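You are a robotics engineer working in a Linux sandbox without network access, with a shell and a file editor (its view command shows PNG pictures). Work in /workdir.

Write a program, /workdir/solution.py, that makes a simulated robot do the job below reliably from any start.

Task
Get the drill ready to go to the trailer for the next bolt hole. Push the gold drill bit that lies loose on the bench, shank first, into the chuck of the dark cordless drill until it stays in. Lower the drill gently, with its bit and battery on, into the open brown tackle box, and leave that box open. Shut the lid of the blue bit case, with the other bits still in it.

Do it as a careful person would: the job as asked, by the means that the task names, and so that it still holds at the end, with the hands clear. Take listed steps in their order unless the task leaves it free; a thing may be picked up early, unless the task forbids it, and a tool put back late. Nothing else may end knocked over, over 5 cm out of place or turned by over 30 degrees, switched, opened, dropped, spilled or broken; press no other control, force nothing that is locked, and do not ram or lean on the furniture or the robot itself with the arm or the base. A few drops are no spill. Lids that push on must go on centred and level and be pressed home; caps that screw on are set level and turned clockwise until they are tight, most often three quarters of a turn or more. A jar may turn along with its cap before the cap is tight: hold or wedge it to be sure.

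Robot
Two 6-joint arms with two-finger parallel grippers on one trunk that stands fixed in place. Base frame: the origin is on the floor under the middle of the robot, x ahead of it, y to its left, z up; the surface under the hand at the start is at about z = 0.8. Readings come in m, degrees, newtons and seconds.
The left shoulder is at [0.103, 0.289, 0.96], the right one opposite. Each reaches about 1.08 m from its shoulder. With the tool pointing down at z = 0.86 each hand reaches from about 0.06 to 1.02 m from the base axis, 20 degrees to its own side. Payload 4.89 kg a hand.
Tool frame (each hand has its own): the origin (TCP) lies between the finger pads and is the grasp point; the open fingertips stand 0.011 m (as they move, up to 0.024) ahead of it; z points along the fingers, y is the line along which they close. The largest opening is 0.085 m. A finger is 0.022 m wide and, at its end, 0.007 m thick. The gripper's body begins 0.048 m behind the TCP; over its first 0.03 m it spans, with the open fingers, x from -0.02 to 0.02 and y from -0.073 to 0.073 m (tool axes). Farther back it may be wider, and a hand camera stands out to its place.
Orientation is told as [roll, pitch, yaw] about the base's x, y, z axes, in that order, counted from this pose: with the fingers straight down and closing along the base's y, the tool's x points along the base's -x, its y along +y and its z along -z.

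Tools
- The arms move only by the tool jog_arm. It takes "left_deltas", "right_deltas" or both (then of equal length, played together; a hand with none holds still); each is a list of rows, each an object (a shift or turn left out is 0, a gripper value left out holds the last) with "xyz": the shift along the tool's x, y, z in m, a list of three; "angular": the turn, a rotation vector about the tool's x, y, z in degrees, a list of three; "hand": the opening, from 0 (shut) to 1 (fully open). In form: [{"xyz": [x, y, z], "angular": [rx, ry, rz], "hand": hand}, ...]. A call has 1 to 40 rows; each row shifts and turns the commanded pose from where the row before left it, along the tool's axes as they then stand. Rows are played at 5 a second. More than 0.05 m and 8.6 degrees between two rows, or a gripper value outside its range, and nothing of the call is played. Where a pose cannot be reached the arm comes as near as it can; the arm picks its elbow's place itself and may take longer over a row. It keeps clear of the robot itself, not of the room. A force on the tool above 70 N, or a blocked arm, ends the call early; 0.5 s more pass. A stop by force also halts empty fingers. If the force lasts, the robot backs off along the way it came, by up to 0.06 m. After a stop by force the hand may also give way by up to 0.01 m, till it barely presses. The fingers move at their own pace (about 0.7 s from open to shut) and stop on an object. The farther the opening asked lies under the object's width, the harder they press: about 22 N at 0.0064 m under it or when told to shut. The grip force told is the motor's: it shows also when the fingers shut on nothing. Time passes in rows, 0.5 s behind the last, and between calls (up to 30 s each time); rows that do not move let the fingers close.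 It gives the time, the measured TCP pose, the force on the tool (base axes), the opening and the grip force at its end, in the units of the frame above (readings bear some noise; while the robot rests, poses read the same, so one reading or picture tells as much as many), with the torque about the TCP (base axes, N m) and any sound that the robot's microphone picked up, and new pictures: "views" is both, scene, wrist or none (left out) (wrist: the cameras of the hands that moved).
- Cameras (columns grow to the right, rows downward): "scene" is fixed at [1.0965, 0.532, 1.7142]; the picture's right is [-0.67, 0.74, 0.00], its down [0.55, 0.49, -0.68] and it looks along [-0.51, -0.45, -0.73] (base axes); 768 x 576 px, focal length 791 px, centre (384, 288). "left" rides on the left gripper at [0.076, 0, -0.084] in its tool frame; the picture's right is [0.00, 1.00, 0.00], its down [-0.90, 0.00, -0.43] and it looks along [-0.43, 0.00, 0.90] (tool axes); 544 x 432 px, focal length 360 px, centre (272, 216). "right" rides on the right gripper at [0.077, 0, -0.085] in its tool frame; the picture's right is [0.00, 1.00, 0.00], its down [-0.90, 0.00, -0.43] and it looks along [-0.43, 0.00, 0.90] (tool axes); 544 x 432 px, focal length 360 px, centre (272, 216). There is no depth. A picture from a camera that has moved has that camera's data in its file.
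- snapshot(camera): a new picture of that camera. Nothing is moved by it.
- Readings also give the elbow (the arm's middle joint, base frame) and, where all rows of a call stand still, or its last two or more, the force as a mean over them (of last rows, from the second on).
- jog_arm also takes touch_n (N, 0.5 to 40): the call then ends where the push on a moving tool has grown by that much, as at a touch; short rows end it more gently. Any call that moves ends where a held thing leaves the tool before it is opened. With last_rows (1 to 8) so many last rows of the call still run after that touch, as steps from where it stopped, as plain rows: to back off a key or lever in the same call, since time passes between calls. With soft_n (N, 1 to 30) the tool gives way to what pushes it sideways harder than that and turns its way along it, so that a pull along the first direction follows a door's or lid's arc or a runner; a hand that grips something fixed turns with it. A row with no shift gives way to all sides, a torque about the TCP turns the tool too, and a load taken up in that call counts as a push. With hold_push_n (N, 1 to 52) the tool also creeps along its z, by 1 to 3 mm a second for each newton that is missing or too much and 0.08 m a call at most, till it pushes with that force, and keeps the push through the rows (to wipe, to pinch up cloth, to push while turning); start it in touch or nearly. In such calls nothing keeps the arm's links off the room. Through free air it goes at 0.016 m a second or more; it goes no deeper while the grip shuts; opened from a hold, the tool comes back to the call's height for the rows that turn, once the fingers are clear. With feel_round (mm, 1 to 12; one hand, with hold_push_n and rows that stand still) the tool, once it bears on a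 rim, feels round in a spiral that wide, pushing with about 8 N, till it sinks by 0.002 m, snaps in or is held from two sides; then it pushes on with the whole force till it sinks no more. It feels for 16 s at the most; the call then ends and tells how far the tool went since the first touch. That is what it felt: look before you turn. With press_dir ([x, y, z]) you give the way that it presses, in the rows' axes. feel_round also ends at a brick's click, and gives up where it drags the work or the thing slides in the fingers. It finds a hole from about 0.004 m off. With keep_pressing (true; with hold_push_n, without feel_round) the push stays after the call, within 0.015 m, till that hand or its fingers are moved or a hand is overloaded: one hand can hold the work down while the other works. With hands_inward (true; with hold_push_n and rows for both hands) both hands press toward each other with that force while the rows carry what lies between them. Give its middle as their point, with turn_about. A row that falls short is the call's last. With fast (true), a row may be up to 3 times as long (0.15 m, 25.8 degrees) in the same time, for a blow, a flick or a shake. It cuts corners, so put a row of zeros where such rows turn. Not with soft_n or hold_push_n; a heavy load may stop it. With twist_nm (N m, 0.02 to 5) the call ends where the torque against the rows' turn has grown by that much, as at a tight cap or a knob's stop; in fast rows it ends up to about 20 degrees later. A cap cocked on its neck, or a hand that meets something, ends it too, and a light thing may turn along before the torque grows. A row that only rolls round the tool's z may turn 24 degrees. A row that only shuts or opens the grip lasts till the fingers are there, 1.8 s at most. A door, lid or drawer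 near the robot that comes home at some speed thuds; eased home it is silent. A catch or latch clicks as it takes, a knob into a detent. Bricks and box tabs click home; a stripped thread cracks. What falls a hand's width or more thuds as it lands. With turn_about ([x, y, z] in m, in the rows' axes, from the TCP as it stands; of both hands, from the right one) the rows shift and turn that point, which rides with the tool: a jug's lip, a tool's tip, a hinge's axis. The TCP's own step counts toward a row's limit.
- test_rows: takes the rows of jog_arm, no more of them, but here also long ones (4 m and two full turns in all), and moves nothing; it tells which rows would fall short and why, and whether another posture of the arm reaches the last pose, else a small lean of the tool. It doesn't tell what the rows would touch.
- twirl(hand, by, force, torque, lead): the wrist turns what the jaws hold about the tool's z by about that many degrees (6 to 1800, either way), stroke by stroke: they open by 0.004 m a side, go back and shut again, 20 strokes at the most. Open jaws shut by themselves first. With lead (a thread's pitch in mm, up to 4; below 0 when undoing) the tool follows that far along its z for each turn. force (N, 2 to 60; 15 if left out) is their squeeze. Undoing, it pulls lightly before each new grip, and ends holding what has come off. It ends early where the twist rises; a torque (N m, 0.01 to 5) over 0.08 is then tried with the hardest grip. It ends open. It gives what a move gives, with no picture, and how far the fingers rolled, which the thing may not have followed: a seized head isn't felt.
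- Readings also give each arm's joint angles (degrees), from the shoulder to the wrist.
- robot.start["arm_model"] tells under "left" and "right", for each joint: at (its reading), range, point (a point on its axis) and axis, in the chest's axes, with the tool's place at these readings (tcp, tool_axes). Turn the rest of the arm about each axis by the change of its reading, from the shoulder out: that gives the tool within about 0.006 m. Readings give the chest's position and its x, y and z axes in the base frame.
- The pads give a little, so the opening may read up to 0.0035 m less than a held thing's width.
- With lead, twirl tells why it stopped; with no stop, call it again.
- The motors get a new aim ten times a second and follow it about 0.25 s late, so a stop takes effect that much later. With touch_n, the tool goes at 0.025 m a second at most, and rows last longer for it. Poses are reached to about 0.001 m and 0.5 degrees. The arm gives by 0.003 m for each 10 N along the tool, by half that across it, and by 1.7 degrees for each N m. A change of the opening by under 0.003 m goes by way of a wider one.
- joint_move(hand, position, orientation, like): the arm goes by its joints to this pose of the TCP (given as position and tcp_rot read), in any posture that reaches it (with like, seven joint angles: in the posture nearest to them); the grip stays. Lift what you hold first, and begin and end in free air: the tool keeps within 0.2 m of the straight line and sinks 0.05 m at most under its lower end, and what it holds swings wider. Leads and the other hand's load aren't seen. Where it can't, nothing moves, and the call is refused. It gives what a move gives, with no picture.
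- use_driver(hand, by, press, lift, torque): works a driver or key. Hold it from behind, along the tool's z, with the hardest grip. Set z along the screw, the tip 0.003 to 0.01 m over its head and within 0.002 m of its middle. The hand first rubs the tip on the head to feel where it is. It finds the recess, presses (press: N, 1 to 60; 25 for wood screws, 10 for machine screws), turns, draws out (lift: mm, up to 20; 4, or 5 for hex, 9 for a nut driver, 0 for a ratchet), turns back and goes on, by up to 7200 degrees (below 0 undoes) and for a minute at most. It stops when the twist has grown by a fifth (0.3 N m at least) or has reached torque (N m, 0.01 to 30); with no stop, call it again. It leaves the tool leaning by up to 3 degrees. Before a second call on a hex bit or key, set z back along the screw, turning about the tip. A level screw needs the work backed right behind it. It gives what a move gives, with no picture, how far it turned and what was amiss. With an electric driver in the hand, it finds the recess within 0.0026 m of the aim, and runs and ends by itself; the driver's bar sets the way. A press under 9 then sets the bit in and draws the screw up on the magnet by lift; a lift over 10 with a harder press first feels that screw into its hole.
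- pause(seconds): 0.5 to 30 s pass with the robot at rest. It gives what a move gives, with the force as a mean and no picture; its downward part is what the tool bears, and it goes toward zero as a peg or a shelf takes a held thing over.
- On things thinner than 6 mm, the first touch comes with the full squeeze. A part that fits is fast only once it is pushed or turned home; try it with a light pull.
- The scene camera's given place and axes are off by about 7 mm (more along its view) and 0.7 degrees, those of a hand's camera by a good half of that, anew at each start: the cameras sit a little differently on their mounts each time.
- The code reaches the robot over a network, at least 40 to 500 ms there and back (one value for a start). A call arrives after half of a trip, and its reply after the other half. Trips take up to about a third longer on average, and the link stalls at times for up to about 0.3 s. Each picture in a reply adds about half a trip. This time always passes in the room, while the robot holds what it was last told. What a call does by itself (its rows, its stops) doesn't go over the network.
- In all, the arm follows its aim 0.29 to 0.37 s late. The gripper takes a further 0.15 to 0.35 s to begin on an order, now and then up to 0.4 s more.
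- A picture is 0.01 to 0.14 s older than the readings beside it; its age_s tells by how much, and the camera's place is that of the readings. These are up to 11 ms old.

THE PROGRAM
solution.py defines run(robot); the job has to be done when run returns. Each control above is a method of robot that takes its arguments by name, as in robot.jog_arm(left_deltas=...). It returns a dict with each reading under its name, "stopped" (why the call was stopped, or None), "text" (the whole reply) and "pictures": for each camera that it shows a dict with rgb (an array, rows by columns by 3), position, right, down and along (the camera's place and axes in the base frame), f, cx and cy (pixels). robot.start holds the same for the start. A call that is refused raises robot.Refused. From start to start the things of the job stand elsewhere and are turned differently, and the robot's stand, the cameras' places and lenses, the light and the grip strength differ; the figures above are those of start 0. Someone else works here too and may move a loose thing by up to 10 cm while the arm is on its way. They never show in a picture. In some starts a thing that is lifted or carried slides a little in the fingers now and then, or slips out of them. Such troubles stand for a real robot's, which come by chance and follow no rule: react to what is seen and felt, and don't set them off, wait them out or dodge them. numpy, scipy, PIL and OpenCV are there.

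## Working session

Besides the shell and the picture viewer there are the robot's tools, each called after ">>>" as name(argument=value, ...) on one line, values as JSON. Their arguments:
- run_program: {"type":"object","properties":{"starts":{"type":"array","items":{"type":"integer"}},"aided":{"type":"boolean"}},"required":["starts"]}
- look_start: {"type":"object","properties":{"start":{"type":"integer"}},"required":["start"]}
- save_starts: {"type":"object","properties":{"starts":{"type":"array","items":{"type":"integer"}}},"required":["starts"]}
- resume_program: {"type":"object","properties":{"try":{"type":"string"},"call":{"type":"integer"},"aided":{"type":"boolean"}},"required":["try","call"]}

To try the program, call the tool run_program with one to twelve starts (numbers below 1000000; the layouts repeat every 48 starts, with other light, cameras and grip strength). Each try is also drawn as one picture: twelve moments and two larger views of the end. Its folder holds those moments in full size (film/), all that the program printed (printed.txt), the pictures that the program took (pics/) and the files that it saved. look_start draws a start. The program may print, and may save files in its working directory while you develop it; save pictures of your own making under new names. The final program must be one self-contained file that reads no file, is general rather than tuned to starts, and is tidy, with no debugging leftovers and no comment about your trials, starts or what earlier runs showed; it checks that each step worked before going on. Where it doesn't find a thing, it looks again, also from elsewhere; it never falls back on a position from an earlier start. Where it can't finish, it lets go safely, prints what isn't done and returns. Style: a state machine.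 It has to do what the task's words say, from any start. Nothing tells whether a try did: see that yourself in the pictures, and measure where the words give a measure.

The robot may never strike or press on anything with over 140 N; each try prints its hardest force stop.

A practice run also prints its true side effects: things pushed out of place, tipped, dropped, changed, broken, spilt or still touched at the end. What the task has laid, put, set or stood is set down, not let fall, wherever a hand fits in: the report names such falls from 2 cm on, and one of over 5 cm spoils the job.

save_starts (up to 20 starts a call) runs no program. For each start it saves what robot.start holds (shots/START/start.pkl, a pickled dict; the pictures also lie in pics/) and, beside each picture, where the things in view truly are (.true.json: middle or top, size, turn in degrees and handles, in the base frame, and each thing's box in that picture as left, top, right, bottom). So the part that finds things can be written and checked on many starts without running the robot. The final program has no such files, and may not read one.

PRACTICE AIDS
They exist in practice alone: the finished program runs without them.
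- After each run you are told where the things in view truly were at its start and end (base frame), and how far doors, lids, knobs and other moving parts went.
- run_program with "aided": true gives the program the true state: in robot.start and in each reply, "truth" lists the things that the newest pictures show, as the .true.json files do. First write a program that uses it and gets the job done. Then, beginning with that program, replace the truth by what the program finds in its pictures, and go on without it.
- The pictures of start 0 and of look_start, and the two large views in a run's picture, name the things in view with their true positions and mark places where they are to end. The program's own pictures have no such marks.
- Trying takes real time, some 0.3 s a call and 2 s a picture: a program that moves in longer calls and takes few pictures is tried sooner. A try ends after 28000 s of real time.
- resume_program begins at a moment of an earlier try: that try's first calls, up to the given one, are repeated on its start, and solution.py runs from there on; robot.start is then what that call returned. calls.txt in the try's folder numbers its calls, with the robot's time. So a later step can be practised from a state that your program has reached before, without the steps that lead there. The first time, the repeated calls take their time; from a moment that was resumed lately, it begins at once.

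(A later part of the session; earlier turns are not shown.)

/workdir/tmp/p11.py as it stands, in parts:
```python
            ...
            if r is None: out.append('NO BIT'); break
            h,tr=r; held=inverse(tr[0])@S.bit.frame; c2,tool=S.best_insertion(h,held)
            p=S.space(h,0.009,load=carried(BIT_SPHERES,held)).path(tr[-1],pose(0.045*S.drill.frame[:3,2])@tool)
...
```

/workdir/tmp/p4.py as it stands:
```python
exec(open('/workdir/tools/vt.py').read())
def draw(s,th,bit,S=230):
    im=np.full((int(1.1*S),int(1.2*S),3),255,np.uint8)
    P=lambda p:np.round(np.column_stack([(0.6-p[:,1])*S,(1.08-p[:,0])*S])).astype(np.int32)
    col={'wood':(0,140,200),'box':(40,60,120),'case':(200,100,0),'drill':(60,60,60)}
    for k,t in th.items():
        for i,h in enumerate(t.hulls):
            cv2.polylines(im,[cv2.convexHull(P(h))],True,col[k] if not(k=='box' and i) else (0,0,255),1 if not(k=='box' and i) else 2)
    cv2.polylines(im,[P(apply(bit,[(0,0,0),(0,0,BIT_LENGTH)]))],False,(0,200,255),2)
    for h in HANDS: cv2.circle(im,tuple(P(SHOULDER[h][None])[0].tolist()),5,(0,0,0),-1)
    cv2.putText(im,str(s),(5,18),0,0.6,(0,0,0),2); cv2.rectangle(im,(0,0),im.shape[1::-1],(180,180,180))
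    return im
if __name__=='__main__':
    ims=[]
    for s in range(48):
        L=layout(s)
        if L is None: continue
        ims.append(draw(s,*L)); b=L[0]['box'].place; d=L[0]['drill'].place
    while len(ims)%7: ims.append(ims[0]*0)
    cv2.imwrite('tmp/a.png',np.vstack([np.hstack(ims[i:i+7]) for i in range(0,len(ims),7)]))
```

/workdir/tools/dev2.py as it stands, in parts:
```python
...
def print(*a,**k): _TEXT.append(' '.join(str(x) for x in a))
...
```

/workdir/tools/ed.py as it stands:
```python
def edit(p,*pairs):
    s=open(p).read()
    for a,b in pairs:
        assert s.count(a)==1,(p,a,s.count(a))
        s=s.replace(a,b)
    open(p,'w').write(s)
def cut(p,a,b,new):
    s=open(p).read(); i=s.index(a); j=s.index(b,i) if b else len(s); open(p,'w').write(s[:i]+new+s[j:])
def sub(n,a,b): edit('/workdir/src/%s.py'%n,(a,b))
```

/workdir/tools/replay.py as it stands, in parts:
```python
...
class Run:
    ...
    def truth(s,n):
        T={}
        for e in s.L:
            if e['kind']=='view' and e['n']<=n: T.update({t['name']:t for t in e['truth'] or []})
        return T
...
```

```bash
cd /workdir && ls runs/038_start43 runs/038_start43/film && cat runs/038_start43/log.txt | cut -c1-230 | head -120
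```

```text
runs/038_start43:
calls.txt
film
film.png
log.pkl
log.txt
pics
printed.txt
solution.py

runs/038_start43/film:
00_0s.png
01_132s.png
02_386s.png
03_791s.png
04_869s.png
05_969s.png
06_1074s.png
07_1139s.png
08_1185s.png
09_1276s.png
10_1327s.png
11_1401s.png
[0] t=0 get_ready
       cpu 0
[4] t=8 survey
      case [-1.65  0.66] lid 112.6/112.0 | drill0 [ 0.6  2.1 -0.7] [ 0.3 -0.3  0.1] | bit [-0.05 -1.04 -0.5 ] | sup 0.65 0.82 0.96 0.84 1.00 cpu 22
   FAKE drill [40.1  17.71 -4.08]
[32] t=69 decide
      case [-1.65  0.66] lid 112.6/112.0 | drill0 [-20.1  38.7 -13.2] [ 0.3 -1.6 -3.8] | bit [-0.05 -1.04 -0.5 ] | sup 0.65 0.82 0.96 0.84 1.00 cpu 3
[33] t=91 pick_bit
Setback: the drill is no longer where it was
[54] t=135 recover
      case [-1.65  0.66] lid 112.6/112.0 | drill0 [-1.4  1.8 -0.6] [ 0.3 -0.2  0.4] | bit [-0.01  1.7  -0.5 ] | sup 0.65 0.82 0.96 0.77 0.93 cpu 0
[54] t=135 survey
      case [-1.65  0.66] lid 112.6/112.0 | drill0 [-1.4  1.8 -0.6] [ 0.3 -0.2  0.4] | bit [-0.08 -0.57 -0.5 ] | sup 0.65 0.82 0.96 0.77 1.00 cpu 13
   FAKE bit [ 21.2  -46.01  10.58]
[83] t=214 decide
      case [-1.65  0.66] lid 112.6/112.0 | drill0 [-1.4  1.8 -0.6] [ 0.3 -0.2  0.4] | bit [ 21.12 -46.58  -0.5 ] | sup 0.65 0.82 0.96 0.77 1.00 cpu 3
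[83] t=214 pick_bit
Setback: the bit is no longer where it was
[105] t=263 recover
      case [-1.65  0.66] lid 112.6/112.0 | drill0 [-1.4  1.8 -0.6] [ 0.3 -0.2  0.4] | bit [-1.88  2.55 -0.5 ] | sup 0.65 0.82 0.96 0.77 1.00 cpu 0
[105] t=263 survey
      case [-1.65  0.66] lid 112.6/112.0 | drill0 [-1.4  1.8 -0.6] [ 0.3 -0.2  0.4] | bit [-0.24 -0.84 -0.5 ] | sup 0.65 0.82 0.96 0.77 1.00 cpu 11
[134] t=334 decide
      case [-1.65  0.66] lid 112.6/112.0 | drill0 [-1.4  1.8 -0.6] [ 0.3 -0.2  0.4] | bit [-0.24 -0.84 -0.5 ] | sup 0.65 0.82 0.96 0.77 1.00 cpu 4
[135] t=339 pick_bit
      case [-1.65  0.66] lid 112.6/112.0 | drill0 [-1.4  1.8 -0.6] [ 0.3 -0.2  0.4] | bit [-0.33  1.53 -0.5 ] | sup 0.65 0.82 0.96 0.77 0.84 cpu 2
[155] t=386 present_bit
      case [-1.65  0.66] lid 112.6/112.0 | drill0 [-1.4  1.8 -0.6] [ 0.3 -0.2  0.4] | bit [0.08 0.12 1.2 ] | sup 0.65 0.82 0.96 0.77 0.84 cpu 1
[166] t=410 insert_bit
      # hole [1.15 0.35 0.37] c 0.84 cos -0.86
      # hole [1.15 0.35 0.37] c 0.84 cos -0.86
      # hole [-0.35 -0.65  0.36] c 0.99 cos -0.85
   [182] stop: stopped in row 21 (left hand): the force on the tool changed by as much as was asked; the commanded pose now l
      # push 4.5 steps 2 end [  0.98  -1.52 -19.61] f [0.56 1.33 7.98] grip left 20.0
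      case [-1.65  0.66] lid 112.6/112.0 | drill0 [-1.3  0.9 -0.3] [0.2 0.4 0.5] | bit [-0.1  -0.53  1.73] | sup 0.65 0.82 0.96 0.77 0.84 cpu 1
[185] t=454 press_bit
   [187] heard: snap
      # push 20 steps 2 end [  1.33  -0.98 -20.57] f [ 0.97  3.62 13.78] grip left 19.6
      case [-1.65  0.66] lid 112.6/112.0 | drill0 [-1.3  0.9 -0.3] [0.2 0.4 0.5] | bit [-0.01  0.17  1.1 ] | sup 0.65 0.82 0.96 0.77 0.84 cpu 0
[188] t=459 try_bit
      case [-1.65  0.66] lid 112.6/112.0 | drill0 [-0.4  1.9 -0.6] [ 0.3 -0.2  0. ] | sup 0.65 0.82 0.96 0.77 cpu 0
[195] t=475 survey
      # sign True 0 [0.   0.   0.   0.55 0.   0.6 ]
      case [-1.65  0.66] lid 112.6/112.0 | drill0 [-0.4  1.9 -0.6] [ 0.3 -0.2  0. ] | sup 0.65 0.82 0.96 0.77 cpu 4
   FAKE drill [-56.76  17.58  10.  ]
[226] t=544 decide
      case [-1.65  0.66] lid 112.6/112.0 | drill0 [-13.9 -52.9  17.8] [0.2 3.1 9.5] | sup 0.65 0.82 0.96 0.77 cpu 2
[228] t=549 take_drill
Setback: the drill is no longer where it was
[249] t=592 recover
      case [-1.65  0.66] lid 112.6/112.0 | drill0 [ 0.5  2.7 -0.9] [ 0.3 -0.2 -0.2] | sup 0.65 0.82 0.96 0.83 cpu 0
[249] t=592 survey
      # sign True 0 [0.   0.   0.   0.   0.42 0.58]
      case [-1.65  0.66] lid 112.6/112.0 | drill0 [ 0.5  2.7 -0.9] [ 0.3 -0.2 -0.2] | sup 0.65 0.82 0.96 0.83 cpu 9
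[279] t=667 decide
      case [-1.65  0.66] lid 112.6/112.0 | drill0 [ 0.5  2.7 -0.9] [ 0.3 -0.2 -0.2] | sup 0.65 0.82 0.96 0.83 cpu 2
[281] t=671 take_drill
      case [-1.65  0.66] lid 112.6/112.0 | drill0 [-0.3  4.  -0.5] [ 0.   0.3 -0.1] | sup 0.65 0.82 0.96 0.84 cpu 2
   FAKE box [77.73 14.71  0.  ]
[301] t=717 carry_drill
   [303] heard: thud
Setback: the box is no longer where it was
[319] t=761 recover
      case [-1.65  0.66] lid 112.6/112.0 | drill0 [ -3.3 -14.6  37.4] [13.4 -1.5  0.4] | sup 0.65 0.64 0.96 0.84 cpu 0
[321] t=765 survey
      case [-1.65  0.66] lid 112.6/112.0 | drill0 [ -3.6 -15.   36.6] [13.4 -1.5  0.5] | sup 0.65 0.61 0.96 0.84 cpu 2
[334] t=788 decide
      case [-1.65  0.66] lid 112.6/112.0 | drill0 [ -3.6 -15.   36.6] [13.4 -1.5  0.5] | sup 0.65 0.61 0.96 0.84 cpu 2
[335] t=788 carry_drill
   [336] stop: stopped in row 9 (right hand): the force on the tool changed by as much as was asked; the commanded pose now l
   [337] stop: stopped in row 4 (right hand): the force on the tool changed by as much as was asked; the commanded pose now l
Setback: stopped in row 4 (right hand): the force on the tool changed by as much as was asked; the commanded pose now lies on the row's line, as far along as the tool got
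[337] t=797 recover
      case [-1.65  0.66] lid 112.6/112.0 | drill0 [ -5.2 -14.7  36.6] [13.2 -1.8  0.6] | sup 0.65 0.61 0.96 0.84 cpu 0
[339] t=799 survey
      case [-1.65  0.66] lid 112.6/112.0 | drill0 [ -5.3 -15.2  36.8] [13.3 -1.9  0.3] | sup 0.65 0.62 0.96 0.84 cpu 3
[352] t=822 decide
      case [-1.65  0.66] lid 112.6/112.0 | drill0 [ -5.3 -15.2  36.8] [13.3 -1.9  0.3] | sup 0.65 0.62 0.96 0.84 cpu 3
[353] t=822 carry_drill
   [355] stop: stopped in row 7 (right hand): the force on the tool changed by as much as was asked; the commanded pose now l
   [355] TRUE MOVE brown tackle box [-5.  0.  0.] 142.0 141.0
   [356] stop: stopped in row 3 (right hand): the force on the tool changed by as much as was asked; the commanded pose now l
Setback: stopped in row 3 (right hand): the force on the tool changed by as much as was asked; the commanded pose now lies on the row's line, as far along as the tool got
[356] t=833 recover
      case [-1.65 -0.34] lid 112.6/112.0 | drill0 [ -5.6 -11.7  35.1] [12.4 -2.2  0.3] | sup 0.65 0.62 0.96 0.84 cpu 0
[358] t=835 survey
      case [-1.65 -0.34] lid 112.6/112.0 | drill0 [ -5.3 -11.6  35.2] [12.4 -2.3  0. ] | sup 0.65 0.62 0.96 0.84 cpu 2
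[371] t=859 decide
      case [-1.65 -0.34] lid 112.6/112.0 | drill0 [ -5.3 -11.6  35.2] [12.4 -2.3  0. ] | sup 0.65 0.62 0.96 0.84 cpu 2
[372] t=859 carry_drill
   [373] stop: stopped in row 5 (right hand): the force on the tool changed by as much as was asked; the commanded pose now l
   [373] TRUE MOVE brown tackle box [-13.   4.   0.] 141.0 136.0
   [374] stop: stopped in row 5 (right hand): the force on the tool changed by as much as was asked; the commanded pose now l
   [374] TRUE MOVE brown tackle box [-3.  0.  0.] 136.0 136.0
Setback: stopped in row 5 (right hand): the force on the tool changed by as much as was asked; the commanded pose now lies on the row's line, as far along as the tool got
[374] t=867 recover
      case [-0.65 -1.34] lid 112.6/112.0 | drill0 [-5.3 -6.9 32.1] [10.2 -1.8  0.1] | sup 0.65 0.62 0.96 0.84 cpu 0
[376] t=868 survey
      case [-0.65 -1.34] lid 112.6/112.0 | drill0 [-4.8 -7.6 32.6] [10.3 -1.9  0. ] | sup 0.65 0.63 0.96 0.84 cpu 2
[389] t=893 decide
      case [-0.65 -1.34] lid 112.6/112.0 | drill0 [-4.8 -7.6 32.6] [10.3 -1.9  0. ] | sup 0.65 0.63 0.96 0.84 cpu 2
[390] t=893 carry_drill
   [391] stop: stopped in row 5 (right hand): the force on the tool changed by as much as was asked; the commanded pose now l
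   [391] TRUE MOVE brown tackle box [-15.   6.   0.] 136.0 131.0
   [392] stop: stopped in row 4 (right hand): the force on the tool changed by as much as was asked; the commanded pose now l
   [392] TRUE MOVE brown tackle box [-3.  1.  0.] 131.0 130.0
Setback: stopped in row 4 (right hand): the force on the tool changed by as much as was asked; the commanded pose now lies on the row's line, as far along as the tool got
[392] t=901 recover
      case [ 0.35 -4.34] lid 112.6/112.0 | drill0 [-4.7 -3.  29.4] [ 8.8 -1.4  0.2] | sup 0.65 0.63 0.96 0.84 cpu 0
[394] t=903 survey
      case [ 0.35 -4.34] lid 112.6/112.0 | drill0 [-4.9 -3.7 29.8] [ 9.  -1.5  0.3] | sup 0.65 0.68 0.96 0.84 cpu 3
[407] t=926 decide
      case [ 0.35 -4.34] lid 112.6/112.0 | drill0 [-4.9 -3.7 29.8] [ 9.  -1.5  0.3] | sup 0.65 0.68 0.96 0.84 cpu 3
[408] t=926 carry_drill
   [409] stop: stopped in row 3 (right hand): the force on the tool changed by as much as was asked; the commanded pose now l
   [410] stop: stopped in row 3 (right hand): the force on the tool changed by as much as was asked; the commanded pose now l
Setback: stopped in row 3 (right hand): the force on the tool changed by as much as was asked; the commanded pose now lies on the row's line, as far along as the tool got
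[410] t=939 recover
      case [ 0.35 -4.34] lid 112.6/112.0 | drill0 [-6.  -3.  28.9] [ 8.5 -1.7  0.4] | sup 0.65 0.68 0.96 0.84 cpu 0
[412] t=941 survey
```

```bash
cd /workdir && for f in tmp/e1.py tmp/e2.py tmp/e3.py tmp/e4.py; do echo "== $f"; head -40 $f; done; ls -la --time-style=full-iso runs | grep -E '03[6-9]_' | head -40; ls -la --time-style=full-iso tmp/*.py | tail -50
```

```text
== tmp/e1.py
exec(open('/workdir/tools/ed.py').read())
_e=edit
def edit(n,a,b): _e('/workdir/src/%s.py'%n,(a,b))
edit('b_arm','''def joints_for(hand, tools):''','''def wrist_reach(joints):
    """How far out the wrist stands; where this is small, the arm cannot follow the tool sideways."""
    lift, elbow, pitch = np.radians(joints).T[1:4]
    return UPPER_ARM * np.sin(lift) + FOREARM * np.sin(lift + elbow) + WRIST_AHEAD * np.cos(lift + elbow - pitch)


def joints_for(hand, tools):''')
edit('d_plan','''        slack = 0.0015 * np.minimum(joints - self.low, self.high - joints)
''','''        slack = np.column_stack([0.0015 * np.minimum(joints - self.low, self.high - joints),
                                 0.5 * (wrist_reach(joints) - 0.06)])
''')
edit('g_find','''    """How much more golden a view is where a bit would stand out of the chuck than beside that line;
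    zero if the view does not show it from the side."""''','''    """How much yellower a view is where a bit would stand out of the chuck than on both sides of
    that line; zero if the view does not show it from the side."""''')
edit('g_find','''    lines = spots + np.linspace(-0.02, 0.02, 21)[:, None, None] * unit(across)
    golden = sample(view.shares["bit"], view.project(lines)).mean(axis=1)
    return np.max(golden[5:-5] - np.maximum(golden[:-10], golden[10:]))
''','''    lines = spots + np.linspace(-0.02, 0.02, 41)[:, None, None] * unit(across)
    blue = sample(view.tint[..., 2], view.project(lines))
    return np.median(np.minimum(blue[:-18], blue[18:]) - blue[9:-9], axis=1).max()
''')
edit('i_lookout','''    def look_into_box(self, hands):
        views = []
        for hand in hands:
            views += self.look_at(hand, self.scene.box.frame[:3, 3] + (BOX_RIM - 0.02) * EZ, lambda rays: 20 * (1 + rays[:, 2]))
            self.park(hand)
        return views
''','''    def look_down_on(self, hands, thing):
        """Close views from straight above a thing's place."""
        views = []
        for hand in hands:
            views += self.look_at(hand, np.array([*thing.place[:2], BOX_RIM - 0.02]), lambda rays: 20 * (1 + rays[:, 2]))
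            self.park(hand)
        return views
''')
edit('i_lookout','''sum(4 * np.abs(rays @ view.frame[:3, 2]) for view in close)''','''sum(6 * (rays @ view.frame[:3, 2]) ** 8 for view in close)''')
edit('i_lookout','''        still = refined(known, views, others, reaches=(4, 3), firmness=5)
== tmp/e2.py
exec(open('/workdir/tools/ed.py').read())
sub('i_lookout','''            [(0.34, 0.14, 1.36, -20, -8), (0.78, 0.34, 1.38, -120, 0)],
            [(0.42, 0.28, 1.42, -60, -15), (0.66, 0.12, 1.42, -60, -20)]]
LEAST_SUPPORT, GOOD_SUPPORT = 0.4, 0.7
''','''            [(0.34, 0.14, 1.36, -20, -8), (0.68, 0.20, 1.37, -40, 15)],
            [(0.42, 0.28, 1.42, -60, -15), (0.76, 0.20, 1.37, -10, 28)]]
LEAST_SUPPORT, FAIR_SUPPORT, GOOD_SUPPORT = 0.4, 0.6, 0.7
''')
sub('i_lookout','''    def locate(self, kind, views):
        """Notes where a thing is in the views, and tells whether it was plainly seen."""
        others = self.hulls_but(kind)
        if kind == "bit":
            standing = [apply(self.scene.drill.frame @ SEATED, BIT_HULL)] * (self.scene.drill.rest == ON_BACK)
            bit, score = find_bit(views, self.scene.wood, others + standing)
            bit = replace(bit, rest=int(self.scene.in_box(bit.frame, BIT_LENGTH / 2 * EZ)))
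            bit = shank_first(refined(bit, views, others, reaches=(5, 3, 3)), views, others)
            self.scene = replace(self.scene, bit=bit if score > LEAST_BIT_SCORE else None)
            return self.scene.bit is not None
        known = getattr(self.scene, kind)
''','''    def locate_bit(self, views):
        """Notes where the loose bit lies in the views, and tells whether it was seen."""
        others, drill = self.hulls_but("bit"), self.scene.drill
        standing = [apply(drill.frame @ SEATED, BIT_HULL)] * (drill.rest == ON_BACK)
        bit, score = find_bit(views, self.scene.wood, others + standing)
        bit = replace(bit, rest=int(self.scene.in_box(bit.frame, BIT_LENGTH / 2 * EZ)))
        bit = shank_first(refined(bit, views, others, reaches=(5, 3, 3)), views, others)
        self.scene = replace(self.scene, bit=bit if score > LEAST_BIT_SCORE else None)
        return self.scene.bit is not None

    def locate(self, kind, views, enough):
        """Notes where a thing is in the views, and tells whether enough of its outline was seen."""
        if kind == "bit":
            return self.locate_bit(views)
        known, others = getattr(self.scene, kind), self.hulls_but(kind)
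''')
sub('i_lookout','''        if thing.support < LEAST_SUPPORT:
            return False
''','''        if thing.support < (LEAST_SUPPORT if self.boxed(kind) else enough):
            return False
''')
== tmp/e3.py
exec(open('/workdir/tools/ed.py').read())
sub('a_geometry','import functools\n','''"""Gets the cordless drill ready: pushes the loose bit into its chuck, lowers the drill into the open
tackle box and shuts the bit case.

All things are found in the hand cameras' pictures, by fitting their shapes to colours and edges.
The job itself is the state machine `Job` at the end of this file:

    survey, decide --> pick_bit, present_bit, insert_bit, press_bit, (press_tip,) try_bit --> survey
                   --> take_drill, carry_drill, set_drill_down --> survey
                   --> shut_case --> survey
                   --> finish

The drill's three states also serve to move it on the bench where its chuck, its handle or the bit
cannot be got at. A state whose check fails raises `Setback`, which leads through `recover` to a new survey.
"""

import functools
''')
sub('b_arm','''JOINT_LOW = {"left": np.array([-160, -88, 10, -60, 35, -172.0]), "right": np.array([-160, -88, 10, -60, 14, -172.0])}
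JOINT_HIGH = {"left": np.array([160, 108, 156, 220, 166, 172.0]), "right": np.array([160, 108, 156, 220, 145, 172.0])}
''','''JOINT_LOW = {"left": np.array([-160, -88, 10, -60, 35, -172.0]),
             "right": np.array([-160, -88, 10, -60, 14, -172.0])}
JOINT_HIGH = {"left": np.array([160, 108, 156, 220, 166, 172.0]),
              "right": np.array([160, 108, 156, 220, 145, 172.0])}
''')
sub('b_arm','''LINKS = ((0, 1''','''# For each link: the two points of `forward` that it joins, its radius and its number of spheres.
LINKS = ((0, 1''')
sub('c_things','''# The bench's frame lies at the inner foot of its backboard's free end; x runs along that board.
''','''# The bench's frame lies at the inner foot of its backboard's free end; x runs along that board.
# Its blocks are the top, the backboard and the steel post.
''')
sub('d_plan','''        own = [(np.linalg.norm(spots[:, part, None] - links[:, None, reach], axis=-1)
                - radii[part, None] - LINK_RADII[reach]).min(axis=(1, 2), initial=1) - margin
               for part, reach, margin in ((self.outer, slice(0, 24, 2), 0.020), (self.load, slice(0, 35, 2), 0.003))]
''','''        pairs = ((self.outer, slice(0, 24, 2), 0.020), (self.load, slice(0, 35, 2), 0.003))
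        own = [(np.linalg.norm(spots[:, part, None] - links[:, None, reach], axis=-1)
                - radii[part, None] - LINK_RADII[reach]).min(axis=(1, 2), initial=1) - margin
               for part, reach, margin in pairs]
''')
sub('g_find','''            return np.concatenate([np.sum((view.project(points[ends[:, 0]] * (1 - shares) + points[ends[:, 1]] * shares)
== tmp/e4.py
exec(open('/workdir/tools/ed.py').read())
sub('d_plan','''    def path(self, start, goal, wanted=0.03):
        """Tool poses that lead from one pose to another with as much room as can be had."""
''','''    def path(self, start, goal, rooms=(0.03, 0.01, 0.0), allowed=None):
        """Tool poses that lead from one pose to another with the first of some clearances that can be had,
        or None. `allowed` tells for tool poses whether they may be passed."""
''')
sub('d_plan','''        for least in (wanted, wanted / 3, 0.0):
''','''        for room in rooms:
''')
sub('d_plan','''                return self.room(joints) >= np.minimum(least, (at_ends - 0.002 + 0.0012 * away).min(axis=1))
''','''                clear = self.room(joints) >= np.minimum(room, (at_ends - 0.002 + 0.0012 * away).min(axis=1))
                return clear if allowed is None else clear & allowed(forward(self.hand, joints)[0])
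''')
sub('h_tasks','''    def best_insertion(self, hand, held, start):
''','''    def over_bench(self, points):
        """How far, as seen from above, points lie from the bench's end and from the backboard, box and case."""
        below = points * (1, 1, 0) + (BENCH_Z + 0.01) * EZ
        gaps = sphere_gaps(below[:, None], 0.0, self.wood.blocks[1:] + self.box.blocks + self.case.blocks)
        return np.minimum(gaps.min(axis=1), apply(inverse(self.wood.frame), points)[:, 0])

    def best_insertion(self, hand, held, start):
''')
sub('i_lookout','''    def travel(self, hand, goal):
''','''    def route(self, space, goal):
        """A path for a hand, or None. The bit is carried over the bare bench where that can be done."""
        start = self.tool(space.hand)
        if self.holds("bit") and self.load.hand == space.hand:
            def margin(tools):
                return self.scene.over_bench(apply(tools @ self.load.pose, BIT_LENGTH / 2 * EZ))

            wanted = min(0.06, *margin(np.array([start, goal]))) - 0.008
            path = space.path(start, goal, (0.03, 0.01), lambda tools: margin(tools) > wanted)
            if path is not None:
                return path
        return space.path(start, goal)

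    def travel(self, hand, goal):
''')
sub('i_lookout','''        path = space.path(self.tool(hand), goal)
drwxr-xr-x   4 agent agent 4096 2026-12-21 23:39:25.898054190 +0000 036_start23
drwxr-xr-x   4 agent agent 4096 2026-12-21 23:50:03.666076170 +0000 037_start23
drwxr-xr-x   4 agent agent 4096 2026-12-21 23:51:35.922079350 +0000 037_start26
drwxr-xr-x   4 agent agent 4096 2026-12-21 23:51:28.758079103 +0000 037_start27
drwxr-xr-x   4 agent agent 4096 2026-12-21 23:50:31.102077116 +0000 037_start29
drwxr-xr-x   4 agent agent 4096 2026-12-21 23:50:40.570077442 +0000 037_start31
drwxr-xr-x   4 agent agent 4096 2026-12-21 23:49:46.834075590 +0000 037_start32
drwxr-xr-x   4 agent agent 4096 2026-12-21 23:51:49.202079808 +0000 037_start34
drwxr-xr-x   4 agent agent 4096 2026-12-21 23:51:20.978078835 +0000 037_start35
drwxr-xr-x   4 agent agent 4096 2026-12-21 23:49:55.802075899 +0000 037_start36
drwxr-xr-x   4 agent agent 4096 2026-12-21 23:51:12.222078533 +0000 037_start37
drwxr-xr-x   4 agent agent 4096 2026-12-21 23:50:50.686077791 +0000 037_start38
drwxr-xr-x   4 agent agent 4096 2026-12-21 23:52:58.378082192 +0000 037_start39
drwxr-xr-x   4 agent agent 4096 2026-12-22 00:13:35.414124825 +0000 038_start40
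drwxr-xr-x   4 agent agent 4096 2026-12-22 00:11:54.490121347 +0000 038_start41
drwxr-xr-x   4 agent agent 4096 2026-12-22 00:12:26.118122437 +0000 038_start42
drwxr-xr-x   4 agent agent 4096 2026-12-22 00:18:57.674135932 +0000 038_start43
drwxr-xr-x   4 agent agent 4096 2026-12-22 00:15:38.386129063 +0000 038_start44
drwxr-xr-x   4 agent agent 4096 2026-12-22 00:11:06.902119707 +0000 038_start45
drwxr-xr-x   4 agent agent 4096 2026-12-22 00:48:01.546196033 +0000 039_start48092
drwxr-xr-x   4 agent agent 4096 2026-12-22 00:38:26.487235333 +0000 039_start48142
drwxr-xr-x   4 agent agent 4096 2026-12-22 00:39:06.790177603 +0000 039_start48191
drwxr-xr-x   4 agent agent 4096 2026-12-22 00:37:32.886174367 +0000 039_start48192
drwxr-xr-x   4 agent agent 4096 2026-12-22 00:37:32.798174364 +0000 039_start48241
drwxr-xr-x   4 agent agent 4096 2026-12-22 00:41:12.282181928 +0000 039_start48290
drwxr-xr-x   4 agent agent 4096 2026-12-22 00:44:05.966187914 +0000 039_start48339
drwxr-xr-x   4 agent agent 4096 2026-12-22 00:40:45.810181016 +0000 039_start48388
drwxr-xr-x   4 agent agent 4096 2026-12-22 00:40:45.554181007 +0000 039_start48437
drwxr-xr-x   4 agent agent 4096 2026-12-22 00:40:23.066180232 +0000 039_start48486
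drwxr-xr-x   4 agent agent 4096 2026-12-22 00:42:55.762185495 +0000 039_start48553
drwxr-xr-x   4 agent agent 4096 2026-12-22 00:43:13.918186120 +0000 039_start48604
-rw-r--r-- 1 agent agent 10390 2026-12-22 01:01:23.582223675 +0000 tmp/e3.py
-rw-r--r-- 1 agent agent  2305 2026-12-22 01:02:46.454226531 +0000 tmp/e4.py
-rw-r--r-- 1 agent agent   645 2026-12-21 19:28:29.908672465 +0000 tmp/f1.py
-rw-r--r-- 1 agent agent   586 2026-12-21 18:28:08.378154353 +0000 tmp/f2.py
-rw-r--r-- 1 agent agent   708 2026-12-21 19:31:48.886286024 +0000 tmp/f3.py
-rw-r--r-- 1 agent agent  2356 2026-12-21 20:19:24.578597443 +0000 tmp/ins.py
-rw-r--r-- 1 agent agent  1028 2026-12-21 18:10:58.902118873 +0000 tmp/o1.py
-rw-r--r-- 1 agent agent   873 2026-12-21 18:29:49.462157837 +0000 tmp/p1.py
-rw-r--r-- 1 agent agent   500 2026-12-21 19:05:05.718230772 +0000 tmp/p10.py
-rw-r--r-- 1 agent agent  2129 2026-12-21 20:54:21.656591619 +0000 tmp/p11.py
-rw-r--r-- 1 agent agent   455 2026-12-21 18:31:13.686160740 +0000 tmp/p2.py
-rw-r--r-- 1 agent agent   613 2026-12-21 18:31:49.550161976 +0000 tmp/p3.py
-rw-r--r-- 1 agent agent  1115 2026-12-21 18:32:54.622164218 +0000 tmp/p4.py
-rw-r--r-- 1 agent agent  1080 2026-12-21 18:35:57.970170537 +0000 tmp/p5.py
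-rw-r--r-- 1 agent agent  1825 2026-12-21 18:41:19.658181624 +0000 tmp/p6.py
-rw-r--r-- 1 agent agent  1254 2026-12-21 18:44:34.942188354 +0000 tmp/p7.py
-rw-r--r-- 1 agent agent   787 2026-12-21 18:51:47.738203270 +0000 tmp/p8.py
-rw-r--r-- 1 agent agent   679 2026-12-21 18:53:00.750205787 +0000 tmp/p9.py
-rw-r--r-- 1 agent agent   710 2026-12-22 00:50:32.682201242 +0000 tmp/q1.py
-rw-r--r-- 1 agent agent  1486 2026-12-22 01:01:46.401357669 +0000 tmp/q10.py
-rw-r--r-- 1 agent agent  1191 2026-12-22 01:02:46.486226532 +0000 tmp/q11.py
-rw-r--r-- 1 agent agent   339 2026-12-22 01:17:29.922256979 +0000 tmp/q12.py
-rw-r--r-- 1 agent agent  1662 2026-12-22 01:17:46.626257555 +0000 tmp/q13.py
-rw-r--r-- 1 agent agent   770 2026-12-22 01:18:08.146258296 +0000 tmp/q14.py
-rw-r--r-- 1 agent agent  1511 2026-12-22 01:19:20.942260805 +0000 tmp/q15.py
-rw-r--r-- 1 agent agent   475 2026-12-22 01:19:38.898261424 +0000 tmp/q16.py
-rw-r--r-- 1 agent agent   566 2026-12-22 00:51:38.134203498 +0000 tmp/q2.py
-rw-r--r-- 1 agent agent   573 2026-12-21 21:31:00.452412369 +0000 tmp/q3.py
-rw-r--r-- 1 agent agent  1426 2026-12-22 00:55:33.478211609 +0000 tmp/q4.py
-rw-r--r-- 1 agent agent  1424 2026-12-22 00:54:18.958209040 +0000 tmp/q5.py
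-rw-r--r-- 1 agent agent   598 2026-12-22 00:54:43.757141943 +0000 tmp/q6.py
-rw-r--r-- 1 agent agent   867 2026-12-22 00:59:10.742219097 +0000 tmp/q7.py
-rw-r--r-- 1 agent agent  1870 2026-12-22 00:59:31.293361707 +0000 tmp/q8.py
-rw-r--r-- 1 agent agent   735 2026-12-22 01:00:14.406221291 +0000 tmp/q9.py
-rw-r--r-- 1 agent agent  1046 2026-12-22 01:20:31.086263223 +0000 tmp/r1.py
-rw-r--r-- 1 agent agent   711 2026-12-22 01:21:20.666264932 +0000 tmp/r2.py
-rw-r--r-- 1 agent agent   733 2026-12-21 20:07:33.242359928 +0000 tmp/r3.py
-rw-r--r-- 1 agent agent   945 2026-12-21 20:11:39.074368401 +0000 tmp/r4.py
-rw-r--r-- 1 agent agent  1210 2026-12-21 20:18:58.098383531 +0000 tmp/r5.py
-rw-r--r-- 1 agent agent   415 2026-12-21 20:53:53.586455751 +0000 tmp/r6.py
-rw-r--r-- 1 agent agent   908 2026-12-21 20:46:52.074441224 +0000 tmp/r7.py
-rw-r--r-- 1 agent agent  1133 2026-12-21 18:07:47.106112263 +0000 tmp/s1.py
-rw-r--r-- 1 agent agent   376 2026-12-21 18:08:13.874113185 +0000 tmp/s2.py
-rw-r--r-- 1 agent agent   644 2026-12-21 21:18:01.761215366 +0000 tmp/x1.py
-rw-r--r-- 1 agent agent  1165 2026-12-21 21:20:07.073054039 +0000 tmp/x2.py
-rw-r--r-- 1 agent agent   273 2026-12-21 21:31:01.281788655 +0000 tmp/x3.py
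-rw-r--r-- 1 agent agent   528 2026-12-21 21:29:03.505784596 +0000 tmp/x4.py
-rw-r--r-- 1 agent agent   856 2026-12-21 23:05:37.093984269 +0000 tmp/x5.py
-rw-r--r-- 1 agent agent   948 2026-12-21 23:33:38.214274276 +0000 tmp/x6.py
-rw-r--r-- 1 agent agent  1260 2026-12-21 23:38:29.929769332 +0000 tmp/x7.py
```

```bash
cd /workdir && cp -r src tmp/src_v6 && cat tools/ed.py && sed -i 's/S.best_insertion(h,held)/S.best_insertion(h,held,tr[-1])/' tmp/p11.py && (timeout 560 python tmp/p11.py $(seq 0 23) > tmp/p11_a0.txt 2>&1 &  timeout 560 python tmp/p11.py $(seq 24 47) > tmp/p11_a1.txt 2>&1; wait); cat tmp/p11_a0.txt tmp/p11_a1.txt
```

```text
def edit(p,*pairs):
    s=open(p).read()
    for a,b in pairs:
        assert s.count(a)==1,(p,a,s.count(a))
        s=s.replace(a,b)
    open(p,'w').write(s)
def cut(p,a,b,new):
    s=open(p).read(); i=s.index(a); j=s.index(b,i) if b else len(s); open(p,'w').write(s[:i]+new+s[j:])
def sub(n,a,b): edit('/workdir/src/%s.py'%n,(a,b))
1 l:bit 13.4 55 l:BOX[94, 75, 87] lid [ 0. 14.] 10s
2 l:rest0[83, 24, 87] r:bit 1.5 30 r:BOX[111, 141, 83] lid [0.  3.1] 16s
3 l:rest0[90, 77, 77] l:bit 4.1 61 r:BOX[127, 69, 67] lid [ 0. inf] 33s
4 r:rest0[119, 50, 111] r:bit 1.1 53 l:BOX[77, 64, 96] lid [ 0. inf] 15s
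5 r:rest0[122, 29, 118] r:bit 1.4 68 r:BOX[124, 68, 65] lid [0. 4.] 19s
6 l:rest0[98, 18, 85] l:bit 6.5 61 r:BOX[136, 88, 65] lid [0. 4.] 24s
7 l:bit 17.2 43 r:BOX[90, 60, 67] lid [0.  1.6] 22s
8 l:bit 6.0 64 r:BOX[106, 53, 74] lid [0.  3.1] 8s
9 r:rest0[127, 28, 115] r:bit 1.7 50 r:BOX[120, 119, 79] lid [0.  9.2] 21s
10 r:bit 3.5 51 r:BOX[90, 44, 77] lid [0.  3.1] 5s
11 l:rest0[77, 57, 78] r:bit 2.0 45 r:BOX[166, 80, 74] lid [0.  4.5] 20s
12 l:rest0[89, 10, 83] r:bit 1.4 54 r:BOX[111, 119, 82] lid [ 0. inf] 14s
13 l:rest0[85, 29, 83] r:bit 1.4 53 r:BOX[111, 108, 90] lid [0.  3.6] 19s
15 r:bit 7.2 67 r:BOX[122, 72, 61] lid [0. 4.] 7s
16 l:rest0[96, 17, 79] r:bit 1.4 53 r:BOX[110, 49, 72] lid [0.  1.3] 11s
18 l:rest0[94, 30, 88] r:bit 1.8 54 r:BOX[118, 94, 60] lid [0.  1.3] 22s
19 l:rest0[76, 25, 83] r:bit 1.4 52 r:BOX[121, 84, 69] lid [0.  3.3] 16s
20 r:bit 6.0 38 r:BOX[102, 63, 82] lid [ 0. inf] 9s
21 r:bit 3.3 54 r:BOX[80, 40, 83] lid [0.  3.1] 6s
22 r:rest0[103, 49, 99] r:bit 2.6 35 r:BOX[111, 63, 69] lid [0. 1.] 22s
23 r:bit 3.1 50 r:BOX[86, 46, 91] lid [ 0. inf] 7s
24 l:rest0[71, 27, 74] r:bit 3.7 59 r:BOX[114, 57, 79] lid [ 0. inf] 25s
25 l:rest3[91, 48, 92] r:rest0[108, 50, 108] r:bit 1.3 44 r:BOX[114, 40, 93] lid [0.  3.1] 20s
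26 l:rest0[82, 16, 81] l:bit 7.3 60 r:BOX[144, 77, 73] lid [ 0. inf] 29s
27 l:rest0[70, 22, 73] r:bit 1.6 45 r:BOX[130, 66, 70] lid [ 0. inf] 16s
28 l:rest3[82, 59, 88] r:rest0[163, 73, 128] r:bit 1.6 57 r:BOX[130, 81, 68] lid [ 0. inf] 26s
29 l:bit 7.4 55 r:BOX[108, 101, 90] lid [ 0. inf] 10s
30 l:rest3[79, 66, 105] r:rest0[78, 50, 102] r:bit 1.6 52 r:BOX[111, 40, 91] lid [ 0. inf] 23s
32 r:bit 14.4 36 l:BOX[74, 70, 92] lid [ 0. inf] 15s
33 l:rest3[95, 57, 101] l:rest0[139, 62, 87] l:bit 6.3 63 r:BOX[120, 90, 67] lid [0.  4.2] 34s
34 r:rest0[90, 18, 101] r:bit 1.3 44 r:BOX[111, 48, 71] lid [0.  1.3] 14s
35 r:bit 3.4 43 l:BOX[83, 76, 97] lid [0.  3.1] 7s
36 l:rest0[95, 16, 77] r:bit 1.3 44 r:BOX[114, 47, 65] lid [0.  3.1] 14s
37 l:rest0[92, 36, 92] r:bit 2.0 43 r:BOX[106, 43, 74] lid [0. 1.] 21s
38 l:bit 6.3 69 r:BOX[76, 53, 89] lid [0. 1.] 7s
39 l:rest0[91, 13, 87] r:bit 1.3 43 r:BOX[111, 63, 63] lid [0.  3.1] 12s
40 r:bit 5.0 50 r:BOX[85, 66, 80] lid [0.  1.3] 8s
41 l:bit 5.9 73 r:BOX[103, 35, 90] lid [ 0. inf] 8s
42 l:bit 8.5 51 l:BOX[106, 81, 96] lid [0.  3.1] 8s
43 l:bit 6.6 54 r:BOX[121, 99, 89] lid [ 0. inf] 11s
44 r:rest0[85, 27, 112] r:bit 1.4 51 r:BOX[121, 76, 69] lid [0. 1.] 13s
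45 r:bit 2.0 56 l:BOX[80, 84, 94] lid [ 0. inf] 8s
46 l:bit 6.4 48 r:BOX[96, 46, 76] lid [0. 4.] 8s
47 r:bit 1.4 53 r:BOX[125, 108, 82] lid [0. 4.] 8s
```

```bash
cd /workdir && sed -n 98,130p runs/040_start96273/calls.txt | cut -c1-200; grep -n -A3 -E '^\[(98|1[0-4][0-9])\]' runs/040_start96273/log.txt | cut -c1-200 | head -50; cat tools/mkx.sh; cat tmp/q15.py
```

```text
98 236.5 s jog_arm
99 248.9 s jog_arm
100 254.8 s jog_arm
101 257.8 s jog_arm
102 260.6 s jog_arm
103 263.8 s jog_arm
104 267.2 s jog_arm
105 268.6 s pause
106 268.9 s snapshot
107 270.5 s pause
108 270.9 s snapshot
109 275.5 s jog_arm
110 279.1 s jog_arm
111 282.9 s jog_arm
112 284.4 s jog_arm
113 285.8 s jog_arm
114 287.2 s jog_arm
115 289.8 s jog_arm
116 292.4 s jog_arm
117 295.8 s jog_arm
118 297.5 s pause
119 297.9 s snapshot
120 302.3 s jog_arm
121 306.2 s jog_arm
122 310.1 s jog_arm
123 313.9 s jog_arm
124 315.3 s pause
125 315.7 s snapshot
126 316.4 s snapshot
127 320.1 s jog_arm
128 324.0 s jog_arm
129 326.0 s jog_arm
130 328.1 s jog_arm
18:[98] t=236 take_drill
19-      box [-1.55 -1.12] 0.0 | case [-3.86 -0.56] lid 112.2/112.0 | drill3 [ 4.   2.8 -5.6] [-1.6  2.4 -0.4] | bit [-0.68 -1.8  -0.5 ] | sup 0.58 0.68 0.94 0.63 1.00 cpu 4
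20:[119] t=298 carry_drill
21-      box [-1.55 -1.12] 0.0 | case [-3.86 -0.56] lid 112.2/112.0 | drill3 [ 4.2  3.1 -5.1] [-1.4  2.4 -0.2] | bit [-0.68 -1.8  -0.5 ] | sup 0.58 0.68 0.94 0.63 1.00 cpu 1
22:[126] t=315 set_drill_down
23-   [128] stop: stopped in row 15 (left hand): the force on the tool changed by as much as was asked; the commanded pose now l
24-      box [-1.55 -1.12] 0.0 | case [-3.86 -0.56] lid 112.2/112.0 | drill0 [-2.3  1.2 -0.4] [0.2 0.4 0.6] | bit [-0.68 -1.8  -0.5 ] | sup 0.58 0.68 0.94 0.00 1.00 cpu 0
25:[136] t=346 survey
26-      box [-0.04 -1.28] -0.5 | case [-3.67 -0.43] lid 112.2/112.0 | drill0 [-0.4  0.9 -0.3] [0.2 0.2 0.1] | bit [-0.44 -2.17 -0.5 ] | sup 0.58 0.70 0.94 0.81 0.99 cpu 6
27-[163] t=402 decide
28-      box [-0.04 -1.28] -0.5 | case [-3.67 -0.43] lid 112.2/112.0 | drill0 [-0.4  0.9 -0.3] [0.2 0.2 0.1] | bit [-0.44 -2.17 -0.5 ] | sup 0.58 0.70 0.94 0.81 0.99 cpu 3
#!/bin/bash
# builds an experiment: all sources + helpers + the given file (which defines run)
cd /workdir
{ cat src/[a-z]_*.py; sed -n '/^np.set_printoptions/,/^class Tap/p' tools/dev2.py | grep -v '^class Tap'; echo "def truth(r): return {t['name']:t for t in r['truth']}"; cat "$1"; } > solution.py
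python -c "import ast;ast.parse(open('solution.py').read())"
exec(open('/workdir/tools/replay.py').read())
import os
cands={26:[],32:[],36:[]}
for d in sorted(os.listdir('/workdir/runs')):
    if d[:3] not in('040','039','037'): continue
    R=Run(d)
    for e in R.L:
        if e['kind']!='view': continue
        h=e['camera']; o=other_hand(h)
        if gap(e['tools'][o],PARKED[o])[0]<0.2: continue
        L=forward(o,joints_for(o,e['tools'][o][None]))[1][0]; F=e['tools'][h]@CAMERA_MOUNT
        for k in cands:
            q=apply(inverse(F),L[k]); px=q[:2]/q[2]*360; side=abs(unit(L[k+1]-L[k])@unit(L[k]-F[:3,3]))
            if q[2]>0 and abs(px[0])<230 and -180<px[1]<40 and side<0.3: cands[k].append((q[2],d,e['n']))
ims=[]
for k,c in cands.items():
    print(k,len(c))
    for dist,d,n in sorted(c)[:6:2]:
        v=Run(d).views(n,n)[0]; o=other_hand(v.hand); L=forward(o,joints_for(o,v.job.tool(o)[None]))[1][0]
        S=dist/360/0.0005; im=overlay(v,[],S=S,gain=1.0); m=np.zeros(im.shape[:2],np.uint8)
        u=unit(np.random.default_rng(0).normal(size=(600,3)))
        for c,r in zip(L[12:],LINK_RADII[12:]):
            p=(v.project(c+r*u)+0.5)*S-0.5
            if abs(p).max()<5000: cv2.fillConvexPoly(m,cv2.convexHull(np.round(p).astype(np.int32)),1)
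        cv2.drawContours(im,cv2.findContours(m,cv2.RETR_LIST,cv2.CHAIN_APPROX_NONE)[0],-1,(0,0,255),1)
        c=v.project(L[k])*S; im=cv2.getRectSubPix(im,(340,340),(float(c[0]),float(c[1]))); cv2.putText(im,'%d'%k,(5,20),0,0.7,(0,255,255),2); ims.append(im)
montage(ims,'/workdir/tmp/q15.png',3)
```

```bash
cd /workdir && cat > tmp/x8.py <<'E'
def run(robot):
    r=robot.snapshot(camera='scene'); T=truth(r)
    print({k:T[k].get('now') for k in ('tackle box lid','drill chuck') if k in T})
E
tools/mkx.sh tmp/x8.py
```

```text
(no output)
```

>>> resume_program(try="040_start96273", call=118, aided=true)

```text
start 96273: the program ran to its end; ended at 293 s after 1 calls; force stops 0; side effects: drill floor is still touched; drill floor chuck is still touched; picture: runs/041_start96273/film.png
truly, at the start (base frame, m): drill chuck middle [0.627, -0.05, 0.828], turned to -2.0 degrees (shut 0.0, open 360.0); black cordless drill middle [0.65, 0.042, 0.832], turned -154.0 degrees; blue bit case lid middle [0.739, 0.282, 0.888], turned to 112.0 degrees (shut 0.0, open 112.0); tackle box lid middle [0.619, -0.228, 1.136], turned to 98.0 degrees (shut 0.0, open 98.0); large drill bit middle [0.505, -0.081, 0.805], turned -135.0 degrees; drill speed switch middle [0.563, -0.001, 0.826], slid to 0.0 (shut 0.0, open 0.01); drill clutch ring middle [0.611, -0.017, 0.828], turned to 0.0 degrees (shut 0.0, open 120.0); drill direction switch middle [0.627, 0.026, 0.835], slid to 0.005 (shut -0.005, open 0.005)
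truly, at the end (base frame, m): drill chuck middle [0.523, 0.051, 1.069], turned to 6.2 degrees (shut 0.0, open 360.0); black cordless drill middle [0.521, 0.122, 1.006], turned 2.0 degrees; blue bit case lid middle [0.739, 0.282, 0.888], turned to 112.0 degrees (shut 0.0, open 112.0); drill direction switch middle [0.526, 0.118, 1.033], slid to 0.005 (shut -0.005, open 0.005); drill battery middle [0.523, 0.074, 0.889], turned 2.0 degrees; drill clutch ring middle [0.522, 0.088, 1.068], turned to -0.0 degrees (shut 0.0, open 120.0); drill speed switch middle [0.52, 0.124, 1.103], slid to 0.0 (shut 0.0, open 0.01); large drill bit middle [0.505, -0.081, 0.805], turned -135.0 degrees; thickest drill bit middle [0.773, 0.168, 0.809], turned -135.0 degrees; thick drill bit middle [0.796, 0.185, 0.808], turned -135.0 degrees; blue bit case middle [0.813, 0.208, 0.811], turned -135.0 degrees; medium drill bit middle [0.821, 0.199, 0.807], turned -135.0 degrees; blue bit case latch middle [0.846, 0.121, 0.818], slid to 0.0 (shut 0.0, open 0.022); thin drill bit middle [0.844, 0.216, 0.806], turned -135.0 degrees; thinnest drill bit middle [0.867, 0.233, 0.806], turned -135.0 degrees; tackle box lid middle [0.622, -0.229, 1.136], turned to 96.9 degrees (shut 0.0, open 98.0)
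truly, parts that move: drill chuck turns from 0 (shut) to 360 (open) degrees: -2 at the start, -2.1 to 7.8 on the way, 6.2 at the end; blue bit case lid turns from 0 (shut) to 112 (open) degrees: 112 at the start, 112 to 112 on the way, 112 at the end; tackle box lid turns from 0 (shut) to 98 (open) degrees: 98 at the start, 96.9 to 98 on the way, 96.9 at the end; drill speed switch slides from 0 (shut) to 10 (open) mm: 0 at the start, 0 to 0 on the way, 0 at the end; drill clutch ring turns from 0 (shut) to 120 (open) degrees: 0 at the start, 0 to 0 on the way, -0 at the end; drill direction switch slides from -5 (shut) to 5 (open) mm: 5 at the start, 5 to 5 on the way, 5 at the end; blue bit case latch slides from 0 (shut) to 22 (open) mm: 0 at the start, 0 to 0 on the way, 0 at the end; drill trigger slides from 0 (shut) to 8 (open) mm: -0 at the start, -0 to -0 on the way, -0 at the end
{'drill chuck': 6.4}
```

>>> resume_program(try="040_start96273", call=114, aided=true)

```text
start 96273: the program ran to its end; ended at 283 s after 1 calls; force stops 0; side effects: drill floor chuck is still touched; picture: runs/042_start96273/film.png
truly, at the start (base frame, m): drill chuck middle [0.627, -0.05, 0.828], turned to -2.0 degrees (shut 0.0, open 360.0); black cordless drill middle [0.65, 0.042, 0.832], turned -154.0 degrees; blue bit case lid middle [0.739, 0.282, 0.888], turned to 112.0 degrees (shut 0.0, open 112.0); tackle box lid middle [0.619, -0.228, 1.136], turned to 98.0 degrees (shut 0.0, open 98.0); large drill bit middle [0.505, -0.081, 0.805], turned -135.0 degrees; drill speed switch middle [0.563, -0.001, 0.826], slid to 0.0 (shut 0.0, open 0.01); drill clutch ring middle [0.611, -0.017, 0.828], turned to 0.0 degrees (shut 0.0,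 open 120.0); drill direction switch middle [0.627, 0.026, 0.835], slid to 0.005 (shut -0.005, open 0.005)
truly, at the end (base frame, m): drill chuck middle [0.524, 0.048, 1.005], turned to 0.3 degrees (shut 0.0, open 360.0); black cordless drill middle [0.519, 0.121, 0.944], turned 4.0 degrees; blue bit case lid middle [0.739, 0.282, 0.888], turned to 112.0 degrees (shut 0.0, open 112.0); drill trigger middle [0.521, 0.096, 0.953], slid to -0.0 (shut 0.0, open 0.008); drill direction switch middle [0.524, 0.116, 0.971], slid to 0.005 (shut -0.005, open 0.005); drill battery middle [0.522, 0.076, 0.825], turned 4.0 degrees; drill clutch ring middle [0.522, 0.085, 1.005], turned to 0.0 degrees (shut 0.0, open 120.0); drill speed switch middle [0.519, 0.12, 1.041], slid to 0.0 (shut 0.0, open 0.01); large drill bit middle [0.505, -0.081, 0.805], turned -135.0 degrees; thickest drill bit middle [0.773, 0.168, 0.809], turned -135.0 degrees; thick drill bit middle [0.796, 0.185, 0.808], turned -135.0 degrees; blue bit case middle [0.813, 0.208, 0.811], turned -135.0 degrees; medium drill bit middle [0.821, 0.199, 0.807], turned -135.0 degrees; blue bit case latch middle [0.846, 0.121, 0.818], slid to 0.0 (shut 0.0, open 0.022); thin drill bit middle [0.844, 0.216, 0.806], turned -135.0 degrees; thinnest drill bit middle [0.867, 0.233, 0.806], turned -135.0 degrees
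truly, parts that move: drill chuck turns from 0 (shut) to 360 (open) degrees: -2 at the start, -2.1 to 0.3 on the way, 0.3 at the end; blue bit case lid turns from 0 (shut) to 112 (open) degrees: 112 at the start, 112 to 112 on the way, 112 at the end; tackle box lid turns from 0 (shut) to 98 (open) degrees: 98 at the start, 98 to 98 on the way, 98 at the end; drill speed switch slides from 0 (shut) to 10 (open) mm: 0 at the start, 0 to 0 on the way, 0 at the end; drill clutch ring turns from 0 (shut) to 120 (open) degrees: 0 at the start, 0 to 0 on the way, 0 at the end; drill direction switch slides from -5 (shut) to 5 (open) mm: 5 at the start, 5 to 5 on the way, 5 at the end; blue bit case latch slides from 0 (shut) to 22 (open) mm: 0 at the start, 0 to 0 on the way, 0 at the end; drill trigger slides from 0 (shut) to 8 (open) mm: -0 at the start, -0 to -0 on the way, -0 at the end
{'drill chuck': 0.3}
```

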